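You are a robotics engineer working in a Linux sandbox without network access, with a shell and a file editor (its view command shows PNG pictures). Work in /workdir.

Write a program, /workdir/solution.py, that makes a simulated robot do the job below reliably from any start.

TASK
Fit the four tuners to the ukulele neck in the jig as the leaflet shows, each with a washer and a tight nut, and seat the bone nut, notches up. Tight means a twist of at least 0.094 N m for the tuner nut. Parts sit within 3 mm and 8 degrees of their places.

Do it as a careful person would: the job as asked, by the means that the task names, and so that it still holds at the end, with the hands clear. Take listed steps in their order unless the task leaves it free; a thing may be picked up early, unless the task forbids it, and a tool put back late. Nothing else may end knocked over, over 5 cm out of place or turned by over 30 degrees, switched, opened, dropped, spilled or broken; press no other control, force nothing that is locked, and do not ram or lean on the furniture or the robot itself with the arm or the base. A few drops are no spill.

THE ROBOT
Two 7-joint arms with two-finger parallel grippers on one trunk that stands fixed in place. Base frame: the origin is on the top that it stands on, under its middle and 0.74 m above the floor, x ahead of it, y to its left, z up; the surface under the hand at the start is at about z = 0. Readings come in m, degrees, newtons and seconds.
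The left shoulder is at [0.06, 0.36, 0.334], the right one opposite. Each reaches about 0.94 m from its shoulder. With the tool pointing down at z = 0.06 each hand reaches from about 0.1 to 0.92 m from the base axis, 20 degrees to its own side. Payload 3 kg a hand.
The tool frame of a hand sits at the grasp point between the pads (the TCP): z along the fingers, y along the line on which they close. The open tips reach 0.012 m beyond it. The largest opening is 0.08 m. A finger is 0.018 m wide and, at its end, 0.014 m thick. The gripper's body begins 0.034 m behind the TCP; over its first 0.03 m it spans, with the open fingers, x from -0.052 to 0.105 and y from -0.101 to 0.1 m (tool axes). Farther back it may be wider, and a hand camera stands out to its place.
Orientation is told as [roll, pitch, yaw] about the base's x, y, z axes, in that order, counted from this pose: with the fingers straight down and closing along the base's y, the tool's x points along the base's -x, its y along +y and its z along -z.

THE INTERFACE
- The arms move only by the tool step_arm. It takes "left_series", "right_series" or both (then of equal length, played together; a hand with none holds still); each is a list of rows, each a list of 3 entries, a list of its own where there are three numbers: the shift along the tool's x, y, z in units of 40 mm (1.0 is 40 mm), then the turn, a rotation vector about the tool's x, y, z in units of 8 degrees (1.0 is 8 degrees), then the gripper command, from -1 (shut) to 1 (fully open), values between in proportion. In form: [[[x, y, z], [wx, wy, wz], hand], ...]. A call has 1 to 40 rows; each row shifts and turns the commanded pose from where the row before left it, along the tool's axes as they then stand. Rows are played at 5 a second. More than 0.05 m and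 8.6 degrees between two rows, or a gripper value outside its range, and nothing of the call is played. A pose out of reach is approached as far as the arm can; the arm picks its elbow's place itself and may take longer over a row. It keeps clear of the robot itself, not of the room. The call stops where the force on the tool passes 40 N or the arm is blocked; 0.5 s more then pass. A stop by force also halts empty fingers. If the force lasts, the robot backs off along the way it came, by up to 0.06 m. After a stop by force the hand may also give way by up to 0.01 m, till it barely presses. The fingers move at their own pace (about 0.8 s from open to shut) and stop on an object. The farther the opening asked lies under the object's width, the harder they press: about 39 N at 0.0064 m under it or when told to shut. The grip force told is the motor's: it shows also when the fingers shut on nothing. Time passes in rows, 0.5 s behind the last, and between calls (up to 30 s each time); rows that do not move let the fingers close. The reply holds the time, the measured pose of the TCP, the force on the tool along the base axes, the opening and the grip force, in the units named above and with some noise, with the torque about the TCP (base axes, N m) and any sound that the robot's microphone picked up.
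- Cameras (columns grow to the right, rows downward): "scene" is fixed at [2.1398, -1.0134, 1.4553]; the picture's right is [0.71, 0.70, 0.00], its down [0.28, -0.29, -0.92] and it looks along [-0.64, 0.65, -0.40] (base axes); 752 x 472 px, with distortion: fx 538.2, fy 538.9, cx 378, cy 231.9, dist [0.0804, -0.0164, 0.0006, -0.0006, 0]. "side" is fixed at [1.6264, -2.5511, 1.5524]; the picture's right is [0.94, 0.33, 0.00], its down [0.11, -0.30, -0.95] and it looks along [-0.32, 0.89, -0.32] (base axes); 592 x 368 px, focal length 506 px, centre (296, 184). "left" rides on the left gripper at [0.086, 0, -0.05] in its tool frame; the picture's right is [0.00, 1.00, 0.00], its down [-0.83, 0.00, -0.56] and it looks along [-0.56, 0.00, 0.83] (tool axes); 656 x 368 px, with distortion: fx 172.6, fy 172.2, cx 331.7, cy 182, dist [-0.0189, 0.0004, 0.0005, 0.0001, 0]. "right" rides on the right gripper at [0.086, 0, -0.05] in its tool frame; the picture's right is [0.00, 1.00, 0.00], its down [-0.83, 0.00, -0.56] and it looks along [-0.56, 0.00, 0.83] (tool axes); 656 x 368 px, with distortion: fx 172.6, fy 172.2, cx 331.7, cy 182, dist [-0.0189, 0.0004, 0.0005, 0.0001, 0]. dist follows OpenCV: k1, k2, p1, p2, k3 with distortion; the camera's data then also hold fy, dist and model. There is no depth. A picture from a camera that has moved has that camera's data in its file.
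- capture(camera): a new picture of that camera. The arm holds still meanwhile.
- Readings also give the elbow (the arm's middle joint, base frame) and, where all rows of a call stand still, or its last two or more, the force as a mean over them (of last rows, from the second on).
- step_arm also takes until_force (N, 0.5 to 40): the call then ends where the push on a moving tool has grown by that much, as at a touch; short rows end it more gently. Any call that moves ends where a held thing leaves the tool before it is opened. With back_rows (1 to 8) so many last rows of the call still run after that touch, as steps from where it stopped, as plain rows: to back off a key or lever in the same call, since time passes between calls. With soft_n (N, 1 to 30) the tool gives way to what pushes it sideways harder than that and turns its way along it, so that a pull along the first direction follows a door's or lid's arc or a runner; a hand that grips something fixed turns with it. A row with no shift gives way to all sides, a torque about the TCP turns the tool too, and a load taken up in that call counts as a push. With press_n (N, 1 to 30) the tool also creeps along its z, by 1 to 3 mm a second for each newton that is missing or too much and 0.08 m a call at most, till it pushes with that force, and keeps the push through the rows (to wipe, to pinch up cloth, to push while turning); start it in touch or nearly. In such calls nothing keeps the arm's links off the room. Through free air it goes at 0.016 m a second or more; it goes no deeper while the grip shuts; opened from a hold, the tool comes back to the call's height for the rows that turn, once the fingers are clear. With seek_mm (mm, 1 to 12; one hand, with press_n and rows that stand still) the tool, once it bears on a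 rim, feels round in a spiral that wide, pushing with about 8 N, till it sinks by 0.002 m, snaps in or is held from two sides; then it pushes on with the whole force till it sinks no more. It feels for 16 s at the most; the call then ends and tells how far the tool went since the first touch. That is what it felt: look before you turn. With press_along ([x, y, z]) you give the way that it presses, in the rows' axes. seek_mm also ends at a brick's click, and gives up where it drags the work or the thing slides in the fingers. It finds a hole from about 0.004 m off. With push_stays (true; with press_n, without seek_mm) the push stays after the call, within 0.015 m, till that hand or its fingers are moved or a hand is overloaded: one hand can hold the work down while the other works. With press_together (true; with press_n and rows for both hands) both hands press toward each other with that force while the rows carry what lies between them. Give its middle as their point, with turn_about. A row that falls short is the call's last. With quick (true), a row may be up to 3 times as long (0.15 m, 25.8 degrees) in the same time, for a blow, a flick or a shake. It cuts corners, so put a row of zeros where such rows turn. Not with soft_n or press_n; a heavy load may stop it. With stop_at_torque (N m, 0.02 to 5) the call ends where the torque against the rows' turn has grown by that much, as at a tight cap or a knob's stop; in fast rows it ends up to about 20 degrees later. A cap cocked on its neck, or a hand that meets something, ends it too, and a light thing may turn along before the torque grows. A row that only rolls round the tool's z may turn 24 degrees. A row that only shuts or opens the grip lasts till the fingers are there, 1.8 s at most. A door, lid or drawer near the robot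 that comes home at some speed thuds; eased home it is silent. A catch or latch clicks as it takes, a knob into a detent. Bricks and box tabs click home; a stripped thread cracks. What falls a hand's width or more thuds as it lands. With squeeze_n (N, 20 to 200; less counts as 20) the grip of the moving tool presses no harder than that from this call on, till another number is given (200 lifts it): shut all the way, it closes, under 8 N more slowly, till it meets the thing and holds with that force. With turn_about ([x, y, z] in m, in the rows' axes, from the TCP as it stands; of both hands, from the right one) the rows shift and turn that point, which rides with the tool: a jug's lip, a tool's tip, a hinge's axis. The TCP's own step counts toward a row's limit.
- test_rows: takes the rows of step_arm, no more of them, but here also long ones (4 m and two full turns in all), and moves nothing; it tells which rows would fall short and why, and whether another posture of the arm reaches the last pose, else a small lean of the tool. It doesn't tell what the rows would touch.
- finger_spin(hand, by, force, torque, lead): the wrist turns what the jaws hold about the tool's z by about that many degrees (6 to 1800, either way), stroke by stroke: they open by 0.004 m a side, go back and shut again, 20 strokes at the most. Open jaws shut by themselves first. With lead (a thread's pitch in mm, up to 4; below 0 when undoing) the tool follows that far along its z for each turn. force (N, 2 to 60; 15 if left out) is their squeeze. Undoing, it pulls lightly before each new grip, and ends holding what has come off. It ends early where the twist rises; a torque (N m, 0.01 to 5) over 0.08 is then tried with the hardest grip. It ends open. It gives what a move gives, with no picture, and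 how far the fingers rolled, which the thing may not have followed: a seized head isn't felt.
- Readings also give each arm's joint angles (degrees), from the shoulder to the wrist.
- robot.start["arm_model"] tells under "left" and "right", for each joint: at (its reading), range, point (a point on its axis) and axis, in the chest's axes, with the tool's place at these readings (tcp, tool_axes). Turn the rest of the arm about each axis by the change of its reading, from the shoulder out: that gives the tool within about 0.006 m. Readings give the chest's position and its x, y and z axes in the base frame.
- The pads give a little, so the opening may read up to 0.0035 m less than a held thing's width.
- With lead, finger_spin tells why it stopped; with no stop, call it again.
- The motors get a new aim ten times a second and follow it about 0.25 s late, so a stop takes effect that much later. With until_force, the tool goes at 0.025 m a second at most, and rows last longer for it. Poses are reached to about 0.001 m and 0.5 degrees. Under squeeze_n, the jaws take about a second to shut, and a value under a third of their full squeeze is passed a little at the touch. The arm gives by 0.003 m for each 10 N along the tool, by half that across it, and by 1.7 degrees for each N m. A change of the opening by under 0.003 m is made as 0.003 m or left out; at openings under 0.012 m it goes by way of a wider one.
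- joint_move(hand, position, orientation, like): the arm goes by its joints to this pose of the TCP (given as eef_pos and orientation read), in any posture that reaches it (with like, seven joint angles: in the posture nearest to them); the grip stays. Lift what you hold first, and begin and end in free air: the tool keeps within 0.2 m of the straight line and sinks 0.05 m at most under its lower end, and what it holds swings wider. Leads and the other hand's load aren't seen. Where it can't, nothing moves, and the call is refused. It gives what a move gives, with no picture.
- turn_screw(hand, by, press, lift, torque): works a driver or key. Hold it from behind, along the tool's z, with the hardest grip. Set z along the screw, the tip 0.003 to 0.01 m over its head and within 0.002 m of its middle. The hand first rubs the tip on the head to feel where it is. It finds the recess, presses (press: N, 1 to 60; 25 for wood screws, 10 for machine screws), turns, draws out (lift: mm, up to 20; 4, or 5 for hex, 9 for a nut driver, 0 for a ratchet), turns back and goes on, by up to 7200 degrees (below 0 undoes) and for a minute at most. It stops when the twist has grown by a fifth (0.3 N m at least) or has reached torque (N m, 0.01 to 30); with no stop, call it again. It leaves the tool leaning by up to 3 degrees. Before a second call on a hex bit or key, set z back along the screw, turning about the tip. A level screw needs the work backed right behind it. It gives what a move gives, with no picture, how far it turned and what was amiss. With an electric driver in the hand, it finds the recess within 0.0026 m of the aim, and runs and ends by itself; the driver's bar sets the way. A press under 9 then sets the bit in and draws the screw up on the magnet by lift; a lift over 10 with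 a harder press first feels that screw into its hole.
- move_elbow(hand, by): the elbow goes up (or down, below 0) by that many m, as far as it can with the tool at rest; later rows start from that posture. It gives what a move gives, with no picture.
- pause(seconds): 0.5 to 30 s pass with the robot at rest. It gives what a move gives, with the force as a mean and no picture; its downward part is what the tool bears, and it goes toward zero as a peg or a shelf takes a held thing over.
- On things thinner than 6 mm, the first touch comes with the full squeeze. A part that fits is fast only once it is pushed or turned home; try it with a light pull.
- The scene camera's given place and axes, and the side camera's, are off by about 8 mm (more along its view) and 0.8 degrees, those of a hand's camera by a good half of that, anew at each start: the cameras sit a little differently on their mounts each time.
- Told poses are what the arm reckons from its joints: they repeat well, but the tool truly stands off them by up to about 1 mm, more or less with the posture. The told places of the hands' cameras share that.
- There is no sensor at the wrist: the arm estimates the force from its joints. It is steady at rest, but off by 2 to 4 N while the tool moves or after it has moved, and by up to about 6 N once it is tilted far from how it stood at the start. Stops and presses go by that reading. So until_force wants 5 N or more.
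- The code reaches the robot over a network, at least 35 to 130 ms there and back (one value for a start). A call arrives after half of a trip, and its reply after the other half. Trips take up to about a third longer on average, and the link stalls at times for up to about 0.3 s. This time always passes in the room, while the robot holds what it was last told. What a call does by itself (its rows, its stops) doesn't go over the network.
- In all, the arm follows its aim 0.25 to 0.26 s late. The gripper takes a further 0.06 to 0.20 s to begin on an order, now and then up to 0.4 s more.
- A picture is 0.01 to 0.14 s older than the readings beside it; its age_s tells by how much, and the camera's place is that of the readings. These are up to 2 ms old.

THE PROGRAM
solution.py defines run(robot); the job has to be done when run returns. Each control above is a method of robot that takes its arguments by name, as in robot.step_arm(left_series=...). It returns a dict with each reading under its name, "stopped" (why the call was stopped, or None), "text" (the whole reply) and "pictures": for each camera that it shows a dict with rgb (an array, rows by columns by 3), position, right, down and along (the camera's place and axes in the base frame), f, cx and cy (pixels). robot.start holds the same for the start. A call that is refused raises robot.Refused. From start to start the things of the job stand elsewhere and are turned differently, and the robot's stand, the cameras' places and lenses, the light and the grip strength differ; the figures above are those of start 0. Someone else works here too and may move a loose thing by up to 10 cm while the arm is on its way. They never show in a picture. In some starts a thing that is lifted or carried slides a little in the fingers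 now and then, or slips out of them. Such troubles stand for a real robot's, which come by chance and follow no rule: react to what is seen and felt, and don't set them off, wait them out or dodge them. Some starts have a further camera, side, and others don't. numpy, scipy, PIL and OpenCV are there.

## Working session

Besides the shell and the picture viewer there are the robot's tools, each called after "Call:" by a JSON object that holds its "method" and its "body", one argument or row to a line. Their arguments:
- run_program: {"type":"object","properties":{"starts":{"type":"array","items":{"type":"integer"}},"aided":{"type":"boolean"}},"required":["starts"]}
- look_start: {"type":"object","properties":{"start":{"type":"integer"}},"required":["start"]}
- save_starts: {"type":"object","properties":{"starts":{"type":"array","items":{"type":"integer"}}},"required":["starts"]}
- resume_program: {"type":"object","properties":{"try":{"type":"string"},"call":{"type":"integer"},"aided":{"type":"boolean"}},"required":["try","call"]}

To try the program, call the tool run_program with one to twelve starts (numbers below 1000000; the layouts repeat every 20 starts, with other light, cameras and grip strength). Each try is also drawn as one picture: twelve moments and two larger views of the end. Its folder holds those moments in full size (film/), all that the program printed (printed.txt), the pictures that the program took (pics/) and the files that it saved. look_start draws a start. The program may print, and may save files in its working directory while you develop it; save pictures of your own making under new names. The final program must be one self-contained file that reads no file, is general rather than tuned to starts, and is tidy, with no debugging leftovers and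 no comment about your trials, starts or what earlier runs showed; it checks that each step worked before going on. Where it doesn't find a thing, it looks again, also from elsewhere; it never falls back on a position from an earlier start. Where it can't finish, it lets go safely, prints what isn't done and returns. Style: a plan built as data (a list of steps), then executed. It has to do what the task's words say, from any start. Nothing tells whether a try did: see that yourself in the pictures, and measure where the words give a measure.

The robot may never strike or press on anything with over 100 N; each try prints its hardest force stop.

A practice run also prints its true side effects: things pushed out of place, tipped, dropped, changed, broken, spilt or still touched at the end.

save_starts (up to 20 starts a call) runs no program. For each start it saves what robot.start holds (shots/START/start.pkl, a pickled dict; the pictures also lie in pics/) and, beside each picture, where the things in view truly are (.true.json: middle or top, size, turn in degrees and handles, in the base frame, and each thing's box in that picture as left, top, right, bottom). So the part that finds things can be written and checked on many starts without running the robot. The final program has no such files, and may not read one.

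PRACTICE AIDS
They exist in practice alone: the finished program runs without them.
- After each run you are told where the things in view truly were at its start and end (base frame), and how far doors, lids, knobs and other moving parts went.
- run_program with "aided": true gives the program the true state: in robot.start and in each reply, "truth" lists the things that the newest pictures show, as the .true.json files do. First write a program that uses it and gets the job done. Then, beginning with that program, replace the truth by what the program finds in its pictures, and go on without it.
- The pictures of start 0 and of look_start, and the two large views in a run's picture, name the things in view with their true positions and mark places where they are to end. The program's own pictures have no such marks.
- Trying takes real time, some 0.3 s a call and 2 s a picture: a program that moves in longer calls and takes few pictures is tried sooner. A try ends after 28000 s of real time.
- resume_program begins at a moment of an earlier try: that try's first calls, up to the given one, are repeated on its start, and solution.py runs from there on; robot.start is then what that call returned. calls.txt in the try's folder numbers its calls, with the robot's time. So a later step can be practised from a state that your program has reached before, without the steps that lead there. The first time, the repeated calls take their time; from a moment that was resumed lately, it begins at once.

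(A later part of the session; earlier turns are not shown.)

```bash
cd /workdir && cat src/80_handling*
```

```text
# ---------------------------------------------------------------- grasps and seats

ALL_ROUND = range(0, 360, 15)


@dataclass(frozen=True, eq=False)
class Grasp:
    pose: np.ndarray  # of the tool in the part's frame, as the jaws close
    hold: np.ndarray  # of the part in the tool's frame, once it is pressed between them
    width: float
    cost: float
    lowest: float  # how far above its seat the part is brought; None if the grasp only serves to move it


def grasps(frame, width, headings, leans, pads, lowest=None, cost=0.0, skews=(0,)):
    """Grasps that close across a frame's z, lean about the closing line and have its origin at (x, z) on the pads."""
    found = []
    for heading, lean, skew, (x, z) in itertools.product(headings, leans, skews, pads):
        jaws, pad = frame @ tool_down((0, 0, 0), heading) @ turn(Y, lean), shift(-x, 0, -z)
        found.append(Grasp(jaws @ turn(X, skew) @ pad, inverse(jaws @ pad), width,
                           cost + 0.5 * abs(lean) + abs(skew) + 2 * abs(x), lowest))
    return found


def tuner_grasps(side):
    bush, knob = shift(0, 0, 26), shift(31, 5 * side, 6) @ turn(X, 90)
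    return (grasps(bush, 7.7, ALL_ROUND, steps(30, 10), [(0, 2)], -4)
            + grasps(bush, 7.7, ALL_ROUND, steps(90, 10), [(0, 2), (-4, 8), (4, 8)])
            + grasps(knob, 5.6, (0, 180), steps(180, 15), [(0, 8)], cost=30, skews=steps(20, 10)))


def neck_grasps():
    found = []
    for y in (20, 0, 45, -25, 70):
        middle, width, leans, cost = shift(0, y, 70), 38.9 + 0.039 * y, steps(20, 10), abs(y - 20) / 2
        found += grasps(middle, width, [-90], leans, [(0, 6)], -1.5, cost)
        for roll, span, pad in ((0, width, 6), (-90, 20, 4), (90, 20, 4), (180, width, 8)):
            found += grasps(middle @ turn(Y, roll), span, (-90, 90), leans, [(0, pad)], None, cost, steps(20, 10))
    return found


def washer_grasps():
    rim, headings = shift(0, 0, WASHER_HEIGHT / 2), np.arange(0, 360, 7.5)
    return ([grasp for lean in steps(20, 5)
             for grasp in grasps(rim, 17, headings, [lean], [(0, 5.5 + 0.12 * abs(lean))], 9.5)]
            + grasps(rim, 17, ALL_ROUND, [0], [(0, 11.3)], 9.5, cost=40)
            + grasps(rim, 17, ALL_ROUND, steps(90, 10), [(0, 9.5), (-8.3, 11.7), (8.3, 11.7)], cost=40))


def nut_grasps():
    middle, flats = shift(0, 0, NUT_HEIGHT / 2), range(0, 360, 60)
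    return (grasps(middle, 13.1, flats, [0], [(0, 10)], 3)
            + grasps(middle, 13.1, flats, steps(90, 10), [(x, 10) for x in (0, -6, 6, -9, 9)])
            + grasps(middle, 14.0, ALL_ROUND, steps(90, 10), [(x, 10) for x in (0, -5, 5)], cost=25))


def bone_grasps():
    faces, ends = (-90, 90), (0, 180)
    return (grasps(shift(0, 0, 7.5), 5, faces, [0], [(x, 10.2) for x in (0, -4, 4)], -1.5)
            + grasps(shift(0, 0, 6), 5, faces, steps(60, 10), [(x, 9) for x in (0, -12, 12)])
            + grasps(shift(0, 0, 5), 36, ends, steps(180, 5), [(0, 9), (-7.5, 10.9), (7.5, 10.9)]))


def pinches(part, headings):
    """Grasps across a ring or the bone nut in whatever way it lies; it may turn as the jaws close."""
    frame, corners = inverse(part.pose) @ shift(*part.centre), apply(part.pose, part.shape.corners)
    widths = [np.ptp(corners @ level(heading + 90)) for heading in headings]
    pads = list(itertools.product(steps(9, 3), (6, 9, 11.5)))
    return [grasp for heading, width in zip(headings, widths)
            for grasp in grasps(frame, width, [heading], steps(20, 20), pads, cost=4 * width)]


@dataclass(frozen=True, eq=False)
class Recipe:
    """How a part is held and brought into its seat."""
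    grasps: list
    hover: float  # height over the seat at which it is clear of everything
    entered: float  # if it stops higher than this over the seat, it stands on a rim
    force: float  # that ends the way down
    squeeze: float = 200


RECIPES = {
    TUNERS[1]: Recipe(tuner_grasps(1), 14, 3.5, 12),
    TUNERS[-1]: Recipe(tuner_grasps(-1), 14, 3.5, 12),
    NECK: Recipe(neck_grasps(), 38, 2, 12),
    WASHER: Recipe(washer_grasps(), 26, 15, 5, squeeze=20),
    NUT: Recipe(nut_grasps(), 25, 12.5, 6),
    BONE: Recipe(bone_grasps(), 12, 2, 8)}
MARGINS = [(14, 3.0, 0), (9, 1.5, 20), (5, 0.5, 50)]  # opening over the part's width, room kept, cost
LANE_X, LANE_Y, LANE_HEIGHT = 115, 265, 75  # the way round the jig on which parts are carried
RELEASE = 9  # how much wider than the part the jaws open to let go


def drawn_back(pose, length):
    """A tool pose drawn back along the jaws' faces, as nearly upward as they allow."""
    return shift(*length * unit(Z - pose[2, 1] * pose[:3, 1])) @ pose


def hand_tilt(pose):
    return 180 - tilt(pose)


def attitudes(shape, hold, width, drop=0.0):
    """Tool poses that set a held part on a spot at the origin, with their costs; round it the floor may drop."""
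    fingers, options = finger_shape(round(width + RELEASE)).corners, []
    topples = 1 if shape in (WASHER, NUT) else 2
    for lean in steps(55, 5):
        tool = FINGERS_DOWN @ turn(Y, lean)
        bottom, fingertip, hand = (apply(tool, corners)[:, 2].min() for corners in (
            apply(hold, shape.corners), fingers, HAND.corners + 3 * Z))
        fall = max(0, bottom - min(fingertip, hand + drop) + 1)
        options.append((topples * tilt(tool @ hold) + 0.3 * abs(lean) + 1.5 * fall + 20 * max(0, fall - 9) + 0.2 * drop,
                        raised(tool, fall + 0.5 - bottom)))
    return sorted(options, key=lambda option: option[0])


def on_rest(roll, yaw):
    """The neck's pose on the mat with its head just above the rest."""
    rolled = turn(Y, roll) @ shift(*-HEAD.centre)
    head, heel = (apply(rolled, NECK.corners[end * NECK.corners[:, 1] > 100])[:, 2].min() for end in (-1, 1))
    pitch = np.degrees(np.arctan2(MAT_TOP - heel - REST_TOP + head, 315))
    return shift(*REST_MIDDLE) @ shift(0, 0, 1 - head) @ turn(Z, yaw) @ turn(X, pitch) @ rolled


# ---------------------------------------------------------------- taking and putting down

class Handler(Stock):
    """Plans and makes the moves with a part in the hand."""

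    def jaws_fit(self, arm, pose, opening, margin, ignore=None):
        """Whether the hand can come down to a pose with this opening, keeping a margin to its sides."""
        return (all(arm.reaches(drawn_back(pose, back), 3, 170) for back in (0, 40))
                and self.room(arm, pose, opening, ignore) > -0.4
                and all(self.room(arm, drawn_back(pose, back), opening, ignore) > margin
                        for back in (margin + 0.6, 10, 20, 30, 40)))

    def takings(self, part, rate, choice=None):
        """Arm, grasp and opening for each way to take a part, roomy and well rated ones first."""
        options = []
        for rank, arm in enumerate(self.arms_for(part.centre)):
            for grasp in choice or RECIPES[part.shape].grasps:
                pose = part.pose @ grasp.pose
                cost = rate(arm, grasp) if hand_tilt(pose) < 52 else None
                if cost is not None:
                    cost += 100 * rank + hand_tilt(pose) / 2 + arm.strain(pose)
                    options += [(cost + extra, arm, grasp, grasp.width + wider, margin)
                                for wider, margin, extra in MARGINS]
        for _, arm, grasp, opening, margin in sorted(options, key=lambda option: option[0]):
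            pose, shut = part.pose @ grasp.pose, grasp.width + 2
            if (self.jaws_fit(arm, pose, opening, margin) and self.room(arm, pose, shut, part) > -0.4
                    and Thing(finger_shape(round(shut)), np.eye(4)).clearance(Thing(part.shape, grasp.hold)) > 0):
                yield arm, grasp, opening

    def free_seats(self, arm, part, grasp):
        """Vacant seats and the tool pose at each: the least strained first, and those behind others."""
        options = [(seat, raised(self.jig.pose @ seat @ grasp.pose, max(1, grasp.lowest))) for seat in self.vacant(part)]
        return sorted(options, key=lambda option: arm.strain(option[1]) - flat_distance(option[1][:3, 3], part.centre) / 20)

    def fittings(self, part):
        """Arm, grasp, opening and seat for each way to fit a part from where it lies."""
        def rate(arm, grasp):
            if grasp.lowest is None or (part is self.neck and arm is self.right):
                return None
            if part.shape in (WASHER, NUT):
                return grasp.cost
            return min((grasp.cost + arm.strain(pose) for _, pose in self.free_seats(arm, part, grasp)), default=None)

        for arm, grasp, opening in self.takings(part, rate):
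            for seat, pose in self.free_seats(arm, part, grasp):
                if arm.reaches(pose) and self.jaws_fit(arm, pose, grasp.width + RELEASE, 0.5, part):
                    yield arm, grasp, opening, seat
                    break

    def clear_spots(self, arm, part):
        """Level spots with room for a part, each with the drop around it: on the mat and on the neck's rest."""
        heights = Ground([thing for thing in self.things if thing is not part])
        disc = np.vstack([ring(radius, 0, 40) for radius in range(4, 56, 6)])
        places = apply(self.mat.pose, grid(np.arange(-50, 215, 12), steps(460, 12)).reshape(-1, 3))
        places = [place + heights.under(place) * Z for place in places
                  if np.ptp(heights.under(place + disc)) == 0 and heights.under(place) < MAT_TOP + 1]
        places.sort(key=lambda place: flat_distance(place, part.centre) + flat_distance(place, arm.shoulder + 430 * X))
        return {0.0: places[:30:5], REST_TOP - MAT_TOP: [apply(self.mat.pose, REST_MIDDLE)]}

    def ways_down(self, part, hold, width):
        """Cost, tool pose and drop of the attitudes in which a part can be set down, the best first."""
        drops = [0.0] + [REST_TOP - MAT_TOP] * (self.neck.seat is not None)
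        return sorted(((cost, tool, drop) for drop in drops for cost, tool in attitudes(part.shape, hold, width, drop)[:3]),
                      key=lambda option: option[0])

    def resting_places(self, arm, part, hold, width):
        """Tool poses that leave a part on a clear spot, as upright as may be."""
        if part is self.neck:
            rolls = sorted(steps(max(0, tilt(part.pose) - 15), 4), key=abs)
            poses = [self.mat.pose @ on_rest(roll, yaw) @ inverse(hold)
                     for roll in rolls for yaw in sorted(steps(12, 4), key=abs)]
        else:
            places = self.clear_spots(arm, part)
            poses = [shift(*place) @ turn(Z, yaw + self.swing) @ shift(*-apply(tool @ hold, part.shape.centre)[:2]) @ tool
                     for _, tool, drop in self.ways_down(part, hold, width) for place in places[drop]
                     for yaw in sorted(steps(180, 30), key=lambda yaw: abs(yaw + 45 * arm.side))]
        for pose in poses:
            if (hand_tilt(pose) < 60 and arm.reaches(pose) and self.jaws_fit(arm, pose, width + RELEASE, 0.5, part)
                    and all(Thing(part.shape, raised(pose @ hold, 3)).clearance(thing) > 0
                            for thing in self.things if thing is not part)):
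                yield pose

    def take_to_fit(self, part):
        """Take a part so that it can be fitted; gives the arm, the grasp and the seat, or None."""
        for arm, grasp, opening, seat in itertools.islice(self.fittings(part), 20):
            if self.take(arm, part, grasp, opening):
                return arm, grasp, seat
        return None

    def rearrange(self, part):
        """Move a part that cannot be fitted from where it lies to a clear spot."""
        def rate(_, grasp):
            if part is self.neck:
                return 2 * hand_tilt(grasp.pose) + grasp.cost / 2
            return self.ways_down(part, grasp.hold, grasp.width)[0][0] + grasp.cost / 2

        options = [self.takings(part, rate)]
        if part.shape in (WASHER, NUT, BONE):
            headings = bearing(self.mat.pose[:3, 0]) + np.arange(0, 360, 10)
            options.append(self.takings(part, lambda _, grasp: grasp.cost, pinches(part, headings)))
        for arm, grasp, opening in itertools.chain(*(itertools.islice(option, 60) for option in options)):
            can_rest = next(self.resting_places(arm, part, grasp.hold, grasp.width), None) is not None
            if can_rest and self.take(arm, part, grasp, opening):
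                return self.set_aside(arm)
        if part.kind and part.snags > 1:
            self.forget(part)
        raise Trouble("there is no room to take hold of the part")

    def reach_round(self, arm, part, grasp, opening):
        """Bring the open jaws down round a part; tells whether the arm has a way there."""
        pose = part.pose @ grasp.pose
        self.call_on(arm).asked_opening = opening
        way = self.route(arm, drawn_back(pose, 40))
        if way is None or not arm.can_follow(way + [pose]):
            return False
        self.follow(arm, way)
        self.check_still_there(part, arm.look())
        arm.move(drawn_back(pose, 20), stride=10)
        arm.feel(pose, 4, 8)
        if gap(arm.pose, pose)[0] > 2:
            raise Trouble("the jaws met something on their way down")
        arm.centre_jaws(pose)
        return True

    def take(self, arm, part, grasp, opening):
        """Grip and lift a part; tells whether the arm has a way there."""
        if not self.reach_round(arm, part, grasp, opening):
            return False
        miss = (inverse(arm.pose) @ part.pose @ grasp.pose)[:3, 3]
        arm.grip(0, RECIPES[part.shape].squeeze)
        if not arm.holds(grasp.width):
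            arm.grip(opening)
            if part.kind and part.snags > 1:
                self.forget(part)
            raise Trouble("the jaws did not close on the part")
        arm.load, arm.hold, arm.held_width = part, shift(miss[0], 0, miss[2]) @ grasp.hold, grasp.width
        if not arm.move(raised(arm.aim, 60 if part is self.neck else 25), stride=8) or arm.has_slipped:
            raise Trouble("the part did not come up with the jaws")
        return True

    def check_still_there(self, part, view):
        hiding = self.screens(part.centre, part)
        pose = fit(part.shape, part.pose, [view], FLAT, COARSE[2:], hiding)
        found, expected = support(part.shape, pose, [view], hiding)
        moved = found < 0.2 * (expected - 15) or np.linalg.norm(apply(pose, part.shape.centre) - part.centre) > 3
        if moved and not self.mirages_at(part.centre):  # a part that was found there again merely shows badly
            self.mirages.append(part.centre)
            raise (Astray if part is self.neck else Trouble)("the part has moved")

    def let_go(self, arm):
        """Open the jaws and draw back; a neck that stands aslant is rolled on by drawing aside first."""
        part, arm.load = arm.load, None
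        arm.grip(arm.held_width + RELEASE)
        if part is self.neck and tilt(part.pose) > 25:
            arm.move(shift(*40 * unit(-arm.aim[:3, 2] * (1, 1, 0)) + 10 * Z) @ arm.aim, stride=3, until_force=20)
        arm.move(drawn_back(arm.aim, 30), stride=8)

    def set_aside(self, arm):
        for pose in itertools.islice(self.resting_places(arm, arm.load, arm.hold, arm.held_width), 12):
            way = self.route(arm, raised(pose, 20))
            if way and arm.can_follow(way + [pose]):
                self.follow(arm, way)
                arm.feel(pose, 3, 7)
                return self.let_go(arm)
        raise Trouble("there is no clear spot to put the part down")

    def check_hold(self, arm, view):
        """See whether a tuner or the bone nut has slid down or turned between the jaws."""
        part = arm.load
        if part.kind in (TUNER_KIND, BONE_KIND):
            spins = steps(15 * (part.kind is TUNER_KIND), 2.5)
            poses = np.array([raised(part.pose, -slide) @ turn(Z, spin) for slide in np.arange(-2, 9, 0.7) for spin in spins])
            pose = search(part.shape, poses, [view], 1.0, 1)[0]
            pose = fit(part.shape, pose, [view], (0.1, 0.1, 1.5, 0, 0, spins.max() / 4), frame=pose)
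            if match(part.shape, pose, [view]) > max(0.35, match(part.shape, part.pose, [view]) + 0.16):
                arm.hold = inverse(arm.pose) @ pose
                part.put(pose)

    def over(self, arm, seat, height):
        """The tool pose that has its load this high over a seat."""
        return raised(self.jig.pose @ seat @ inverse(arm.hold), height)

    def lane(self, arm, end):
        """Tool poses that lead to the head over the open mat; a part that fell beside the neck would be out of reach."""
        (x, y, _), (end_x, end_y, end_z) = apply(inverse(self.jig.pose), [arm.aim[:3, 3], end[:3, 3]])
        beside = (LANE_X, np.clip(y, -LANE_Y, LANE_Y), LANE_HEIGHT)
        if abs(x) < 40 and abs(y) < 215:
            return []
        if arm.load.kind is TUNER_KIND and y < -215:
            places = [(end_x, -LANE_Y, end_z)]
        else:
            places = [beside, (LANE_X, end_y, end_z)]
        return [shift(*place) @ turn(Z, bearing(place - arm.shoulder) - bearing(end[:3, 3] - arm.shoulder))
                @ shift(*-end[:3, 3]) @ end for place in apply(self.jig.pose, places)]

    def carry(self, arm, seat):
        """Bring the load over its seat, and measure both from there."""
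        hover, views = RECIPES[arm.load.shape].hover, []
        for pose in self.lane(arm, self.over(arm, seat, hover + 12)):
            way = self.route(arm, pose)
            if way:
                self.follow(arm, way)
        for height in (hover + 12, hover):
            views.append(arm.look())
            self.check_hold(arm, views[-1])
            if not self.refit_jig(views) and height == hover:
                self.measure_jig(arm)
            self.travel(arm, self.over(arm, seat, height))

    def insert(self, arm, seat, lowest):
        """Lower the load into its seat, trying small offsets while it lands on a rim."""
        recipe = RECIPES[arm.load.shape]
        self.carry(arm, seat)
        for offset in np.vstack([ring(0, 0, 1), ring(0.8, 0, 5), ring(1.6, 0, 8)]):
            aside = shift(*offset)
            if offset.any():
                arm.move(raised(arm.aim, 2.5), aside @ self.over(arm, seat, self.height_over(arm, seat) + 2.5))
            arm.feel(aside @ self.over(arm, seat, lowest), 2, recipe.force)
            if arm.has_slipped:
                raise Trouble("the part has slipped out of the jaws")
            if self.height_over(arm, seat) < recipe.entered:
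                return
        raise Trouble("the part does not go into its place")

    def height_over(self, arm, seat):
        return arm.pose[2, 3] - self.over(arm, seat, 0)[2, 3]
```

```bash
cd /workdir && cat src/90_job*; cat dev/trace.py; cat dev/snap.py
```

```text
# ---------------------------------------------------------------- the job

NUT_TORQUE = 0.16  # N m, well over what counts as tight
THREAD_PITCH = 1.0
THREAD_LENGTH = POCKET_FLOOR + BUSH_TOP - HEAD_TOP - WASHER_HEIGHT  # above the washer

PRESSES = {WASHER_KIND: (12.5, 6), BONE_KIND: (0, 14)}  # opening of the jaws and force


class Job(Handler):
    """The steps of the leaflet."""

    def fit_part(self, kind, count):
        """Fit small parts of a kind till this many are in place."""
        for _ in range(3 + count - len(self.fitted(kind))):
            if len(self.fitted(kind)) >= count:
                return
            part = self.locate(kind)
            arm, seat = self.arms_for(part.centre)[0], self.seat_near(part)
            try:
                if kind is NUT_KIND and seat is not None and tilt(part.pose) < 20:
                    self.finish_nut(arm, part, seat)
                elif self.seat_of(part) is not None:
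                    part.seat = self.seat_of(part)
                elif kind is WASHER_KIND and seat is not None:
                    self.settle(arm, part, seat)
                else:
                    self.bring_home(part)
            finally:
                part.snags += part.seat is None
        if len(self.fitted(kind)) < count:
            raise Trouble(f"the {kind.name} could not be set up for fitting")

    def bring_home(self, part):
        taken = self.take_to_fit(part)
        if taken is None:
            return self.rearrange(part)
        arm, grasp, seat = taken
        self.insert(arm, seat, grasp.lowest)
        if part.kind is NUT_KIND:
            return self.tighten(arm, part, seat, grasp, THREAD_LENGTH)
        self.let_go(arm)
        self.settle(arm, part, seat)

    def settle(self, arm, part, seat):
        """Press a washer or the bone nut home with the fingertips, and look whether the part sits in its seat."""
        part.put(self.jig.pose @ seat)
        if part.kind in PRESSES:
            arm.asked_opening, force = PRESSES[part.kind]
            top = tool_down((*part.pose[:2, 3], part.high[2] + FINGERTIP), tool_yaw(arm.aim))
            self.travel(arm, raised(top, 22))
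            arm.grip(arm.asked_opening)
            arm.feel(raised(top, -3), 2, force)
            arm.move(raised(top, 25), stride=8)
        part.seat = self.seat_of(part) if self.inspect(arm, part) else None
        if part.seat is None:
            raise Trouble(f"the {part.kind.name} is not seen in its place")
        self.move_jig(self.jig.pose)

    def finish_nut(self, arm, nut, seat):
        """Tighten a nut that is already on its post."""
        height = np.clip(nut.pose[2, 3] - seat[2, 3], 0, THREAD_LENGTH)
        nut.put(shift(*apply(self.jig.pose @ seat, height * Z)) @ turn(Z, bearing(nut.pose[:3, 0])))
        grasp = min((grasp for grasp in RECIPES[NUT].grasps if grasp.lowest is not None),
                    key=lambda grasp: arm.strain(nut.pose @ grasp.pose))
        if not self.reach_round(arm, nut, grasp, grasp.width + RELEASE):
            raise Trouble("the nut on the post cannot be reached")
        self.tighten(arm, nut, seat, grasp, height)

    def tighten(self, arm, nut, seat, grasp, height):
        """Run a nut down from a height over its seat till the twist has twice risen to the torque."""
        lowest = apply(self.jig.pose @ seat, grasp.pose[:3, 3])
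        arm.load, arm.held_width, stops = None, grasp.width, 0
        while stops < 2 and height > -6:
            arm.read(self.robot.finger_spin(hand=arm.name, by=720, force=15, torque=NUT_TORQUE, lead=THREAD_PITCH))
            arm.forget_aim()
            arm.asked_opening, twisted = arm.opening, "twist" in (arm.reply["stopped"] or "")
            stops += twisted
            height -= THREAD_PITCH * (arm.reply["fingers rolled"] if twisted else 720) / 360
            arm.move(shift(*lowest + max(0, height) * Z - arm.aim[:3, 3]) @ arm.aim)  # the strokes let the hand drift
        self.let_go(arm)
        nut.put(raised(self.jig.pose @ seat, max(0, height)))
        if stops < 2 or height > 2.5:
            raise Trouble("the nut does not get tight on its washer")
        nut.seat = seat

    def make_room(self):
        """Move away the parts that the hand could not get at with the neck in the jig."""
        lying = self.neck.pose
        for kind in (NUT_KIND, BONE_KIND):
            self.find_missing(kind)
        for part in self.loose(NUT_KIND) + self.loose(BONE_KIND):
            self.neck.put(self.jig.pose)
            near = NECK.distance(apply(inverse(self.jig.pose), [part.centre + 50 * Z]))[0] < 80
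            hemmed_in = near and next(self.takings(part, lambda *_: 0), None) is None
            self.neck.put(lying)
            if hemmed_in and part.snags < 2 and part in self.things:
                part.snags += 1
                if self.inspect(self.call_on(self.arms_for(part.centre)[0]), part):
                    self.rearrange(part)

    def check_tuners(self, views, least):
        """Tell whether all tuners are seen in their pockets; those that are not count as loose again."""
        for tuner in self.fitted(TUNER_KIND):
            if match(tuner.shape, tuner.pose, views, self.screens(tuner.centre, tuner)) < least:
                tuner.seat = None
        return len(self.fitted(TUNER_KIND)) == TUNER_KIND.count

    def fit_neck(self):
        """Put the neck over the posts; it goes to its rest first if it lies badly or a tuner is out."""
        for _ in range(5):
            covering = flat_distance(apply(self.neck.pose, HEAD_MIDDLE), apply(self.jig.pose, HEAD_MIDDLE)) < 70
            if not covering:
                self.check_tuners(self.measure_jig(self.call_on(self.right), 90), 0.4)
                self.fit_part(TUNER_KIND, TUNER_KIND.count)
            views = self.measure_neck()
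            if covering and is_at_jig_height(self.neck.pose, 2.2):
                self.neck.seat = SEATS[NECK][0]
                self.move_jig(levelled(self.neck.pose))
                self.refit_jig(views)
            ready = not covering or self.check_tuners(views, 0.25)
            if ready and self.neck.seat is not None:
                return
            self.move_neck(ready)
        raise Trouble("the neck is not seen to lie in the jig")

    def move_neck(self, into_jig):
        """Move the neck into the jig if that is wanted and can be done, or else onto its rest."""
        self.neck.seat = None
        try:
            taken = into_jig and self.take_to_fit(self.neck)
            if taken:
                return self.lower_neck(*taken)
            self.rearrange(self.neck)
        finally:
            self.neck.snags += 1
        if tilt(self.neck.pose) > 10:  # it rolls on when it is let go
            self.find_fixtures()

    def lower_neck(self, arm, grasp, seat):
        """Lower the neck with the left hand while the right one watches."""
        recipe = RECIPES[NECK]
        self.travel(arm, self.over(arm, seat, recipe.hover + 4))
        self.watch_neck(self.looks(self.right, apply(self.neck.pose, HEAD_MIDDLE), [(60, 0)], 95, 90))
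        for height in (recipe.hover, recipe.hover - 3, 25, 14, 5):
            arm.move(self.over(arm, seat, height), stride=2, until_force=recipe.force)
            self.watch_neck([self.right.look()])
        arm.feel(self.over(arm, seat, grasp.lowest), 2, recipe.force)
        if self.height_over(arm, seat) > 12:
            raise Trouble("the neck does not go down over the posts")
        self.let_go(arm)

    def watch_neck(self, views):
        """Measure how the neck lies in the left hand."""
        frame = self.neck.pose @ shift(*HEAD_MIDDLE)
        pose = fit(NECK, self.neck.pose, views, (3, 3, 3, 1, 1, 0.5), COARSE, frame=frame)
        if match(NECK, pose, views, self.fitted(TUNER_KIND)) < 0.28:
            raise Trouble("the neck's head is not seen where it should be")
        self.left.hold = inverse(self.left.pose) @ pose
        self.neck.put(pose)

    def clear_hands(self):
        self.park(self.left)
        self.park(self.right)

    def handle_slip(self, arm):
        """Open jaws that have shut on nothing or may have caught the work; else the part has only turned in them."""
        part, between_jaws = arm.load, Thing(finger_shape(0), arm.pose)
        if part.kind:
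            self.note_loss(part, arm)
        if arm.opening < 0.35 or any(between_jaws.clearance(thing) < 1 for thing in self.things if thing is not part):
            arm.load = None
            arm.grip(arm.held_width + RELEASE)
            if part.kind:
                self.things.remove(part)

    def recover(self):
        """After a trouble: back away from the work, and put down what is still held."""
        reply, loads = self.robot.pause(seconds=1), [self.left.load, self.right.load]
        for arm in (self.left, self.right):
            arm.read(reply)
            arm.forget_aim()
            if arm.has_slipped:
                self.handle_slip(arm)
            if arm.pose[2, 3] < 130:
                arm.move(drawn_back(arm.aim, 45), stride=8, until_force=15)
        for arm in (self.left, self.right):
            if arm.load:
                self.set_aside(self.call_on(arm))
        if self.neck and self.neck in loads:
            self.find_fixtures()


@dataclass(frozen=True)
class Step:
    name: str
    action: object
    arguments: tuple = ()


def one_by_one(kind, name):
    return [Step(f"{name} {count}", Job.fit_part, (kind, count)) for count in range(1, kind.count + 1)]


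PLAN = [
    Step("find the jig and the neck", Job.find_fixtures),
    Step("calibrate the left camera", Job.calibrate, ("left",)),
    Step("find the small parts", Job.survey, (SURVEY_CENTRES[1], KINDS[1:])),
    Step("calibrate the right camera", Job.calibrate, ("right",)),
    Step("find the tuners", Job.survey, (SURVEY_CENTRES[0], KINDS[:1])),
    *one_by_one(TUNER_KIND, "put in tuner"),
    Step("make room for the neck", Job.make_room),
    Step("lower the neck over the posts", Job.fit_neck),
    *one_by_one(WASHER_KIND, "put on washer"),
    *one_by_one(NUT_KIND, "screw on and tighten nut"),
    Step("seat the bone nut", Job.fit_part, (BONE_KIND, 1)),
    Step("move the hands clear", Job.clear_hands)]
SWINGS = (0, 45, -45, 90, -90, 20)  # one for each try of a step


def carry_out(job, step):
    """Try a step till it works; tells whether it did."""
    trouble = None
    for job.swing in SWINGS:
        try:
            if trouble:
                job.recover()
            if isinstance(trouble, Astray):
                job.find_fixtures()
            step.action(job, *step.arguments)
            return True
        except (Trouble, job.robot.Refused) as error:
            print(f"{step.name}: {error}")
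            trouble = error
    return False


def run(robot):
    job = Job(robot)
    for number, step in enumerate(PLAN):
        if not carry_out(job, step):
            print("Not done:", "; ".join(step.name for step in PLAN[number:-1]))
            carry_out(job, Step("let go", Job.recover))
            carry_out(job, PLAN[-1])
            return
    print("The tuners, washers, nuts and the bone nut are fitted.")

import functools, io, os, traceback
LOG=open('log.txt','w',buffering=1); CLOG=open('moves.txt','w',buffering=1); TRUTH={}; SHOT=[0]; CALLS=[0]
def log(*a): print(*a,file=LOG)
def f1(v): return '('+' '.join('%.1f'%x for x in np.ravel(v))+')'
def name_of(t): return t.kind.name if t.kind else 'neck'
def terr(t):
    key={'tuner':'ukulele tuner','nut':'tuner nut','bone nut':'bone','washer':'washer','neck':'ukulele neck'}[name_of(t)]
    c=[np.array(x['centre'])*1000 for x in TRUTH.get('now',[]) if key in x['name']]
    return '' if not c else ' true%+.1f'%min(np.linalg.norm(x-t.centre) for x in c)
def show(j,t): L=inverse(j.jig.pose)@t.pose; return f"{name_of(t)}{'-' if t.shape is TUNERS[-1] else ''} {f1(L[:3,3])} y{bearing(L[:3,0]):.0f} t{tilt(L):.0f} s{t.score:.2f}{terr(t)}"
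NAMED={}
for _k,_v in list(globals().items()):
    if isinstance(_v,(Shape,Kind)) or _k in ("Job","Arm","Thing"): NAMED[_k]=_v
NAMED.update(T1=TUNERS[1],T2=TUNERS[-1])
class _P(pickle.Pickler):
    def persistent_id(self,o):
        if o is ROBOT[0]: return 'robot'
        for k,v in NAMED.items():
            if o is v: return k
class _U(pickle.Unpickler):
    def persistent_load(self,k): return ROBOT[0] if k=='robot' else NAMED[k]
ROBOT=[None]
def stash(j,name,**extra):
    r=[a.reply for a in (j.left,j.right)]; j.left.reply=j.right.reply=None
    _P(open(name+'.pkl','wb')).dump(dict(job=j,**extra)); j.left.reply,j.right.reply=r
def unstash(f): return _U(open(f,'rb')).load()
def vmeta(V): return [dict(n=v.n,name=v.arm.name,tool=v.tool,opening=v.op) for v in V]
def hook(cls,name):
    def deco(f):
        old=getattr(cls,name)
        def new(*a,**k): return f(old,*a,**k)
        setattr(cls,name,new)
        for s in PLAN:
            if s.action is old: object.__setattr__(s,'action',new)
    return deco
class Spy:
    def __init__(s,r): s.r=r; s.start=r.start; s.Refused=r.Refused
    def __getattr__(s,n):
        def call(**k):
            CALLS[0]+=1; out=getattr(s.r,n)(**k)
            if n not in('capture','test_rows'):
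                h=k.get('hand') or ('left' if 'left_series' in k else 'right')
                print(CALLS[0],n,h,len(k.get(h+'_series',[])),{a:b for a,b in k.items() if 'series' not in a and a!='hand'} or '',f1(np.array(out[h+'_eef_pos'])*1000),f1(out[h+'_orientation']),'F',f1(out[h+'_contact_force']),'w%.1f'%(out[h+'_width']*1000),'j',f1(out[h+'_joint angles']),(out.get('stopped') or '')[:90],file=CLOG)
            elif n=='capture': print(CALLS[0],'capture',SHOT[0]+1,k['camera'],file=CLOG)
            if n=='capture': SHOT[0]+=1; TRUTH['now']=out.get('truth',[])
            if out.get('stopped') and 'until_force' not in k and n!='finger_spin' or any('out of reach' in x for x in out): log('   STOP',CALLS[0],n,(out.get('stopped') or 'out of reach')[:110])
            for x in out:
                if 'sound' in x or 'heard' in x: log('   SOUND',CALLS[0],out[x])
            if n=='joint_move': log('   JOINT',CALLS[0],out[k['hand']+'_joint angles'],out.get('stopped'))
            if n=='finger_spin': log('   spin',out.get('fingers rolled'),f1(np.array(out[k['hand']+'_eef_pos'])*1000),(out.get('stopped') or '')[:50])
            return out
        return call
@hook(Arm,'look')
def _(old,a): v=old(a); v.n=SHOT[0]; v.op=a.opening; LASTV.append(v); del LASTV[:-6]; return v
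LASTV=[]
def snap(j,tag,V,**extra): stash(j,f'k{V[-1].n:03d}_{tag}',views=vmeta(V),truth=TRUTH.get('now'),**extra)
@hook(Job,'find_fixtures')
def _(old,j):
    old(j); V=LASTV[-3:]; log(' fixtures jig',desc(j.jig.pose),'%.2f'%match(JIG,j.jig.pose,V,[j.neck]),show(j,j.neck),'%.2f'%match(NECK,j.neck.pose,V),'leaf',f1(j.leaflet.pose[:2,3]),'%.2f'%match(LEAFLET,j.leaflet.pose,V))
@hook(Job,'calibrate')
def _(old,j,n): old(j,n); log(' cal',n,desc(j.jig.pose),'%.2f'%match(JIG,j.jig.pose,LASTV[-5:],[j.neck]))
@hook(Job,'notice')
def _(old,j,kind,V,c):
    snap(j,'notice',V); b=list(j.things); H=old(j,kind,V,c)
    for t in j.things:
        if t not in b: log('  noticed',V[-1].n,show(j,t))
    return H
@hook(Job,'follow_up')
def _(old,j,H):
    for t in [t for t in H if j.is_new(t)][:3]: log('  hunch',show(j,t))
    old(j,H)
@hook(Job,'forget')
def _(old,j,t): log('  forget',show(j,t)); old(j,t)
@hook(Job,'search_head')
def _(old,j,k): log(' search head'); old(j,k)
@hook(Job,'measure_neck')
def _(old,j):
    b=j.neck.pose
    try: return old(j)
    finally: V=LASTV[-5:]; snap(j,'mneck',V); L=inverse(j.jig.pose)@j.neck.pose; log('  neck at',V[-1].n,f1(apply(L,HEAD_MIDDLE)-HEAD_MIDDLE),f1(turn_vector(L)),'corr',f1(apply(j.neck.pose,HEAD_MIDDLE)-apply(b,HEAD_MIDDLE)),'m%.2f'%match(NECK,j.neck.pose,V,j.things[4:]))
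@hook(Job,'survey')
def _(old,j,c,k): log(' survey',f1(c)); old(j,c,k)
@hook(Job,'second_look')
def _(old,j,p,V):
    snap(j,'look%d'%j.things.index(p),V); f=old(j,p,V); log('  look',V[-1].n,show(j,f),'moved %.1f'%np.linalg.norm(f.centre-p.centre)); return f
@hook(Job,'check_still_there')
def _(old,j,p,v):
    snap(j,'still%d'%j.things.index(p),[v]); h=j.screens(p.centre,p); q=fit(p.shape,p.pose,[v],FLAT,COARSE[2:],h); a,b=support(p.shape,q,[v],h); log('  hover',v.n,'m%.2f w%.0f'%(a/b,b),f1(apply(q,p.shape.centre)-p.centre)); old(j,p,v)
@hook(Job,'take')
def _(old,j,a,p,g,o):
    q=p.pose@g.pose; r=old(j,a,p,g,o); log('  take',a.name,name_of(p),r,'tilt %.0f yaw %.0f open+%.0f cost %.0f'%(hand_tilt(q),tool_yaw(q),o-g.width,g.cost),'w%.1f'%a.opening,'miss',f1((a.hold-g.hold)[:3,3]) if r else ''); return r
@hook(Job,'set_aside')
def _(old,j,a): p=a.load; old(j,a); log('  set aside',show(j,p))
@hook(Job,'refit_jig')
def _(old,j,V):
    b=j.jig.pose; snap(j,'jig',V); r=old(j,V)
    n=j.jig.pose; d=apply(n,HEAD_MIDDLE)-apply(b,HEAD_MIDDLE); log('  jig',V[-1].n,len(V),r,f1(d[:2]),'m%.2f'%match(JIG if j.neck.seat is None else NECK,n,V,j.things[4:])); return r
def toff(a):
    t=a.load; key={'tuner':'ukulele tuner','nut':'tuner nut','bone nut':'bone','washer':'washer','neck':'ukulele neck'}[name_of(t)]
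    c=[np.array(x['centre'])*1000 for x in TRUTH.get('now',[]) if key in x['name']]
    return None if not c else (min(c,key=lambda x:np.linalg.norm(x-t.centre))-t.centre)@a.pose[:3,:3]
@hook(Job,'check_hold')
def _(old,j,a,v):
    p=a.load; b=a.hold; o=toff(a); snap(j,'hold',[v],off=o); m=match(p.shape,p.pose,[v]); old(j,a,v)
    if a.hold is not b or o is not None and np.abs(o).max()>1.6: log('  hold',v.n,'m%.2f w%.1f'%(m,a.opening),'true',o is not None and f1(o),'' if a.hold is b else 'CHANGED '+f1(apply(a.hold,p.shape.centre)-apply(b,p.shape.centre))+f1(turn_vector(a.hold@inverse(b))))
@hook(Job,'insert')
def _(old,j,a,seat,low):
    m=Arm.feel
    def feel(s,*p): m(s,*p); log('   tap',f1((s.pose-j.over(s,seat,0))[:3,3]))
    Arm.feel=feel
    try: old(j,a,seat,low)
    finally: Arm.feel=m
@hook(Job,'check_tuners')
def _(old,j,V,least):
    log('  tuners',V[-1].n,' '.join('%.2f'%match(t.shape,t.pose,V,j.screens(t.centre,t)) for t in j.fitted(TUNER_KIND))); return old(j,V,least)
@hook(Job,'watch_neck')
def _(old,j,V):
    snap(j,'neck',V); b=j.neck.pose; old(j,V); L=inverse(j.jig.pose)@j.neck.pose; log('  watch',V[-1].n,'head',f1(apply(L,HEAD_MIDDLE)-HEAD_MIDDLE),f1(turn_vector(L)),'corr',f1(apply(j.neck.pose,HEAD_MIDDLE)-apply(b,HEAD_MIDDLE)),'m%.2f'%match(NECK,j.neck.pose,V))
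_carry,_run=carry_out,run
def carry_out(j,step):
    n=PLAN.index(step) if step in PLAN else 99; stash(j,'step%02d'%n); log(f'== {n} {step.name} call {CALLS[0]} real {_time.time()-T0:.0f}'); return _carry(j,step)
_print=print
def print(*a,**k):
    _print(*a,**k)
    if 'file' not in k: _print('!!',CALLS[0],*a,file=LOG)
def run(robot):
    global T0; T0=_time.time(); ROBOT[0]=robot=Spy(robot)
    try:
        if robot.start.get('pictures') and not robot.start.get('time_s'): return _run(robot)
        f,n=open('/workdir/dev/resume.txt').read().split(); j=unstash(f'/workdir/runs/{f}/step{int(n):02d}.pkl')['job']
        reply=robot.pause(seconds=.5)
        for a in (j.left,j.right):
            a.load=None; a.read(reply); a.forget_aim(); a.asked_opening=a.opening; a.told_mount=a.mount
        if os.path.exists('/workdir/dev/resume_extra.py'): exec(open('/workdir/dev/resume_extra.py').read())
        for step in PLAN[int(n):]:
            if not carry_out(j,step): break
    except Exception: log(traceback.format_exc()); raise
    finally: log('end real %.0f calls %d'%(_time.time()-T0,CALLS[0]))
exec(open('/workdir/dev/lib.py').read())
NAMED={k:v for k,v in globals().items() if isinstance(v,(Shape,Kind)) or k in ('Job','Arm','Thing')}; NAMED.update(T1=TUNERS[1],T2=TUNERS[-1])
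class _U(pickle.Unpickler):
    def persistent_load(self,k): return None if k=='robot' else NAMED[k]
def rd(run): return sorted(glob.glob(f'/workdir/runs/{run}*'),key=len)[0]
def picsin(d): return sorted((f for f in glob.glob(d+'/pics/*.png') if not f.split('/')[-1].startswith('000')),key=lambda f:int(f.split('/')[-1].split('_')[0]))
def pics(run): return picsin(rd(run))
def snapf(f):
    d=_U(open(f,'rb')).load(); j=d['job']; V=[]; P=picsin(f.rsplit('/',1)[0])
    for m in d.get('views',[]):
        p=P[m['n']-1]; js=json.load(open(p[:-3]+'json')); js['rgb']=cv2.imread(p)[:,:,::-1].copy(); a=getattr(j,m['name']); o=a.pose,a.opening; a.pose,a.opening=m['tool'],m['opening']; V.append(View(js,a)); a.pose,a.opening=o
    return j,V
def SN(run,n,tag=''): return snapf(sorted(glob.glob(rd(run)+f'/k{n:03d}_{tag}*.pkl'))[0])
def f1(v): return '('+' '.join('%.1f'%x for x in np.ravel(v))+')'
def holder(j): return j.left if j.left.load else j.right
import re
def moveviews(run,j):
    """All views of a run, from moves.txt, with the mounts of job j."""
    d=rd(run); P=picsin(d); last={}; V={}
    for l in open(d+'/moves.txt'):
        w=l.split()
        if w[1]=='capture':
            n=int(w[2]); a=getattr(j,w[3]); p=P[n-1]; js=json.load(open(p[:-3]+'json')); js['rgb']=cv2.imread(p)[:,:,::-1].copy()
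            o=a.pose,a.opening; a.pose,a.opening=last[w[3]]; V[n]=View(js,a); a.pose,a.opening=o
        else:
            m=re.search(r'\(([-\d. ]+)\) \(([-\d. ]+)\) F \([^)]*\) w([-\d.]+)',l); T=shift(*map(float,m[1].split())); T[:3,:3]=Rotation.from_euler('xyz',list(map(float,m[2].split())),degrees=True).as_matrix(); last[w[2]]=(T@FINGERS_DOWN,float(m[3]))
    return V
def JOB(run,name): return _U(open(rd(run)+'/'+name+'.pkl','rb')).load()['job']
def crops(V,W,half=30,size=180,per=8,most=16,lab=None):
    ims=[]
    for i,v in enumerate(V):
        w=W if np.ndim(W)==1 else W[i]
        c=v.project(np.array(w,float)[None])[0].astype(int); P=cv2.copyMakeBorder(v.rgb,half,half,half,half,0); c=np.clip(c,0,np.array(v.rgb.shape[1::-1])-1)
        im=cv2.resize(P[c[1]:c[1]+2*half,c[0]:c[0]+2*half],(size,size),interpolation=cv2.INTER_CUBIC); cv2.putText(im,str(lab[i] if lab else i),(3,14),0,.45,(255,255,0)); ims.append(im)
    ims=ims[:most]; ims+=[ims[0]*0]*(-len(ims)%per)
    cv2.imwrite('/workdir/v/a.png',np.vstack([np.hstack(ims[i:i+per]) for i in range(0,len(ims),per)])[:,:,::-1])
```

```bash
cd /workdir && cat dev/t_looks.py; cat dev/t_notice.py; ls runs | tail -40; ls dev; cat dev/t_bone.py dev/t23.py dev/plan_test.py dev/fake.py
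```

```text
exec(open('/workdir/dev/snap.py').read())
def allround(shape,pose,views,h):
    tot=np.zeros(6); wt=np.full(6,1.0)
    for v in views:
        pts,px,nr,sl,w=v.edges(shape,pose,h)
        if len(px):
            a=(v.sample(v.directions,px[None])[0]*doubled(nr)).sum(1)
            ways=unit(sl[:,:2])@ring(1,0,12)[:6,:2].T
            share=w[:,None]*ways**8
            tot+=a@share; wt+=share.sum(0)
    return (tot/wt).min()
def one(f):
    d=_U(open(f,'rb')).load(); j=d['job']; p=j.things[int(f.split('look')[-1][:-4])]
    if p.kind is TUNER_KIND: return None
    j,V=snapf(f); p=j.things[int(f.split('look')[-1][:-4])]
    g=j.second_look(p,V); key={'bone nut':'bone','nut':'tuner nut','washer':'washer'}[p.kind.name]
    e=min([np.linalg.norm(np.array(t['centre'])*1000-g.centre) for t in d['truth'] if key in t['name']]+[99])
    if g.score<0.3: return None
    h=j.screens(g.centre,p)
    fixed=min([g.low[2]]+[g.clearance(t) for t in h if not t.kind]); anyc=min([fixed]+[g.clearance(t) for t in h if t.kind])
    asl=np.degrees(np.arccos(-(g.shape.normals@g.pose[2,:3]).min()))
    step=np.ptp(j.ground().under(apply(g.pose,g.shape.centre+(g.shape.corners-g.shape.centre)*1.3)))
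    return f,p.kind.name,e,g.score,allround(g.shape,g.pose,V,h),fixed,anyc,asl,step,tint(p.kind,g.centre,V,j.things[:4]),apply(inverse(j.jig.pose),g.centre),g.pose
F=sorted(glob.glob('runs/040*/k*_look*.pkl')); F=[f for i,f in enumerate(F) if 'start11' not in f or i%3==0]
print(len(F)); R=[r for r in pmap(one,F) if r]; pickle.dump(R,open('data/looks.pkl','wb'))
for k in ('nut','bone nut','washer'):
  T=[r for r in R if r[1]==k and r[2]<2.5]; Fa=[r for r in R if r[1]==k and r[2]>8]
  print(k,len(T),len(Fa)); print('  true ',' '.join('%.2f/%.2f'%(r[4],r[3]) for r in sorted(T,key=lambda r:r[4])[:12])); print('  false',' '.join('%.2f/%.2f'%(r[4],r[3]) for r in sorted(Fa,key=lambda r:-r[4])[:24]))
exec(open('/workdir/dev/snap.py').read())
def one(f):
    j,V=snapf(f); d=_U(open(f,'rb')).load(); run=f.split('/')[-2]; j.mirages=[]; j.things=j.things[:4]; j.mat.put(j.jig.pose)
    T=[]
    for g in glob.glob(f.rsplit('/',1)[0]+'/k0[012]*.pkl'): T+=_U(open(g,'rb')).load().get('truth') or []
    def err(p): key={'bone nut':'bone','nut':'tuner nut','washer':'washer'}[p.kind.name]; return min([np.linalg.norm(np.array(t['centre'])*1000-p.centre) for t in T if key in t['name']]+[99])
    out=run
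    for k in KINDS[1:]:
        H=j.notice(k,V,apply(j.mat.pose,SURVEY_CENTRES[1])); out+=' | '+' '.join('%.2f%s'%(p.score,'!'*int(err(p)>4)) for p in j.parts(k))
        if j.missing(k): out+=' H:'+' '.join('%.2f%s'%(p.score,'*'*int(err(p)<8)) for p in H)
    return out
for o in pmap(one,sorted(glob.glob('runs/0[34]*/k013_notice.pkl'))): print(o)
032_start19
033_start19
034_start19
035_start0
035_start1
035_start10
035_start12
035_start15
035_start17
035_start2
035_start3
035_start6
035_start8
036_start8
037_start11
037_start13
037_start14
037_start16
037_start17
037_start18
037_start2
037_start4
037_start5
037_start7
037_start8
037_start9
038_start9
039_start9
040_start11
040_start14
040_start16
040_start17
040_start20
040_start21
040_start23
040_start30
040_start32
040_start35
040_start39
040_start9
around.sh
base0.py
cal0_right.npy
collect.py
dbg.py
deadzone.py
e.py
e41.py
ed.py
exp1.py
exp10r.py
exp11r.py
exp1r.py
exp2r.py
exp3r.py
exp4r.py
exp5r.py
exp6r.py
exp7r.py
exp8r.py
exp9r.py
fake.py
geo.py
inhand.py
lib.py
m_jig.py
m_neck.py
m_small.py
m_tun.py
plan_test.py
resume.txt
snap.py
t11.py
t17.py
t23.py
t_a.py
t_b.py
t_bone.py
t_looks.py
t_looks2.py
t_looks3.py
t_mat.py
t_notice.py
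t_spots.py
trace.py
track.py
truth.py
vis.py
x1.py
exec(open('/workdir/dev/snap.py').read())
src=open('/workdir/dev/fake.py').read().split('\n',1)[1]; exec(src)
for n in (396,400):
    j,V=SN('040_start17',n,'still'); p=j.loose(BONE_KIND)[0]
    print(n,f1(p.centre),f1(apply(inverse(j.jig.pose),p.centre)))
    def rate(_, grasp):
        ways = j.ways_down(p, grasp.hold, grasp.width)
        return ways[0][0] + grasp.cost / 2 if ways else None
    for arm,g,o in itertools.islice(j.takings(p,rate),4):
        q=p.pose@g.pose; print(' ',arm.name,'tilt %.0f'%hand_tilt(q),'cam z %.2f'%q[2,0],'pad',f1(apply(g.hold,BONE.centre)),o)
        print('     ',[(round(c),round(tilt(t@g.hold)),round(hand_tilt(t)*np.sign(t[2,0])),d) for c,t,d in j.ways_down(p,g.hold,g.width)])
        r=next(j.resting_places(arm,p,g.hold,g.width),None); print('     rest',r is not None and (f1(r[:3,3]),round(tilt(r@g.hold))))
exec(open('/workdir/dev/snap.py').read())
src=open('/workdir/dev/fake.py').read().split('\n',1)[1]; exec(src)
j,V=SN('040_start23',148,'look')
p=[t for t in j.loose(NUT_KIND)][0]
f=j.second_look(p,V); p.put(f.pose)
print(f1(p.centre),tilt(p.pose), 'mat',f1(apply(inverse(j.mat.pose),p.centre)),'leaflet',f1(apply(inverse(j.mat.pose),j.leaflet.pose[:3,3])),'axis',f1((inverse(j.mat.pose)@p.pose)[:3,2]*100))
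for a in (j.left,): why(j,p,a,n=12)
print(len(list(j.takings(p,lambda *_:0))))
import cv2
ims=[]
for v in V:
    c=v.project(p.centre[None])[0].astype(int); im=v.rgb[max(0,c[1]-45):c[1]+45,max(0,c[0]-60):c[0]+60]; ims.append(cv2.resize(im,(480,360),interpolation=cv2.INTER_CUBIC))
cv2.imwrite('v/a.png',np.hstack(ims)[:,:,::-1])
exec(open('/workdir/dev/fake.py').read())
import sys
def one(s):
    j=fake_job(s); txt=f'{s}:'; t00=time.time()
    j.clear_hands()
    take0=Job.take
    def take(self,arm,part,grasp,opening):
        p=part.pose@grasp.pose; r=take0(self,arm,part,grasp,opening); self.last=f'{arm.name[0]}{hand_tilt(p):.0f}'+('' if opening-grasp.width>13.9 else f'/w{opening-grasp.width:.0f}')+('' if r else '!'); self.fails+=not r; return r
    j.take=take.__get__(j)
    for part in j.parts(TUNER_KIND)+[j.neck]+j.parts(WASHER_KIND)+j.parts(NUT_KIND)+j.parts(BONE_KIND):
        txt+=' '+(part.kind.name[0].upper() if part.kind else 'K'); j.fails=0; t0=time.time()
        try:
            if part is j.neck:
                j.last=''; j.inspect=lambda *a:True; j.make_room(); txt+='{'+j.last+'}' if j.last else ''
            for k in range(3):
                t=j.take_to_fit(part)
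                if t: break
                t1=tilt(part.pose); j.rearrange(part); txt+=f'[{j.last} t{t1:.0f}>{tilt(part.pose):.0f}]'
                if part.kind and tilt(part.pose)<30: c=part.centre; p=about(c,onto(part.pose[:3,2],Z))@part.pose; part.put(raised(p,j.ground().under(c)-p[2,3]))
            else: txt+='NONE'; continue
            arm,grasp,seat=t; txt+=j.last if j.last[1:]!='0' else ''
            ways=[]; r0=Job.route
            def route(a,e): w=r0(j,a,e); ways.append('x' if w is None else '^' if max(p[2,3] for p in w)>max(e[2,3],a.aim[2,3])+3 else '-'); return w
            j.route=route
            if part.kind: j.carry(arm,seat)
            del j.route; txt+=''.join(ways[:-1])
            arm.move(j.over(arm,seat,max(0,grasp.lowest))); j.let_go(arm); part.seat=seat; j.move_jig(j.jig.pose)
        except Trouble as e:
            txt+=f'<{e}>'; j.left.load=j.right.load=None
        if j.fails: txt+=f'(f{j.fails})'
        if time.time()-t0>8: txt+=f'({time.time()-t0:.0f}s)'
    print(txt,round(time.time()-t00),flush=True)
pmap(one,eval(sys.argv[1]))
exec(open('/workdir/dev/lib.py').read())
START=pickle.load(open('/workdir/shots/0/start.pkl','rb'))
PARTS=pickle.load(open('/workdir/data/parts.pkl','rb'))
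KN={k.name:k for k in KINDS}
class FakeRobot:
    start=START
    class Refused(Exception): pass
    def test_rows(self,**k): return {}
def fake_move(self,*poses,**k):
    self.aim=self.pose=poses[-1]; self.opening=self.held_width if self.load else self.asked_opening
    if self.load: self.load.put(self.pose@self.hold)
    return True
def fake_job(s):
    Arm.move=fake_move; Arm.look=lambda self:None; Arm.grip=lambda self,o,q=0:setattr(self,'asked_opening',o); Arm.holds=lambda self,w:True
    Job.check_still_there=Job.check_hold=Job.refit_jig=Job.find_missing=lambda *a,**k:True
    j=Job(FakeRobot()); b,T=BIG(s); j.things=[T[3],T[2],T[0],T[1]]; j.mat,j.leaflet,j.jig,j.neck=j.things
    for k,side,pose,*r in PARTS[s]:
        if k=='washer': continue
        kind=KN[k]; sh=kind.shapes[side<0]
        if kind is NUT_KIND and tilt(pose)>90: pose=pose@about(NUT.centre,turn(Y,180))
        j.things.append(Thing(sh,pose,kind,.5))
    for x,y in PEGS: j.things.append(Thing(WASHER,j.mat.pose@shift(x,y,18),WASHER_KIND,.8))
    return j
def nm(j,t): return t.kind.name if t.kind else {MAT:'mat',JIG:'jig',NECK:'neck',LEAFLET:'leaf'}[t.shape]
def worst(j,arm,pose,opening):
    mv=dict(fing=Thing(finger_shape(round(opening)),pose),hand=Thing(HAND,pose),fore=arm.forearm(pose))
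    return min([(round(float(m.low[2]),1),k,'table') for k,m in mv.items()]+[(round(float(m.clearance(t)),1),k,nm(j,t)) for k,m in mv.items() for t in j.things])
def why(j,part,arm,fits=False,n=6):
    out=[]
    for g in RECIPES[part.shape].grasps:
        p=part.pose@g.pose
        if hand_tilt(p)<50 and (g.lowest is not None or not fits):
            w=min(worst(j,arm,p,g.width+5),worst(j,arm,p,g.width+2),worst(j,arm,drawn_back(p,10),g.width+5))
            out.append((w,arm.reaches(p,3),f'tilt {hand_tilt(p):.0f} yaw {tool_yaw(p):.0f} w{g.width} wr {np.linalg.norm(arm.wrist(p)[0]-arm.shoulder):.0f} j7 {arm.wrist(p)[1]:.0f}'))
    for r in (True,False):
        for o in sorted([o for o in out if o[1]==r],reverse=True)[:n]: print('  ',o)
def whyroute(j,arm,end):
    start=arm.aim; tight=[(p[:3,3],j.room(arm,p)-1) for p in (start,end)]; print('   from',start[:3,3],round(tool_yaw(start)),'to',end[:3,3],round(tool_yaw(end)),round(hand_tilt(end)),[round(t[1],1) for t in tight])
    for way in list(j.ways(arm,start,end))[::3]:
        for p in between([start]+way,12,7):
            need=min([9.]+[r+.2*np.linalg.norm(p[:3,3]-q) for q,r in tight])
            if not(arm.reaches(p,0) or np.linalg.norm(p[:3,3]-start[:3,3])<40) or j.room(arm,p)<need:
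                print('    ',p[:3,3].round(),round(tool_yaw(p)),'wr',round(np.linalg.norm(arm.wrist(p)[0]-arm.shoulder)),round(arm.wrist(p)[1]),worst(j,arm,p,arm.asked_opening),round(j.room(arm,p),1),round(need,1)); break
```

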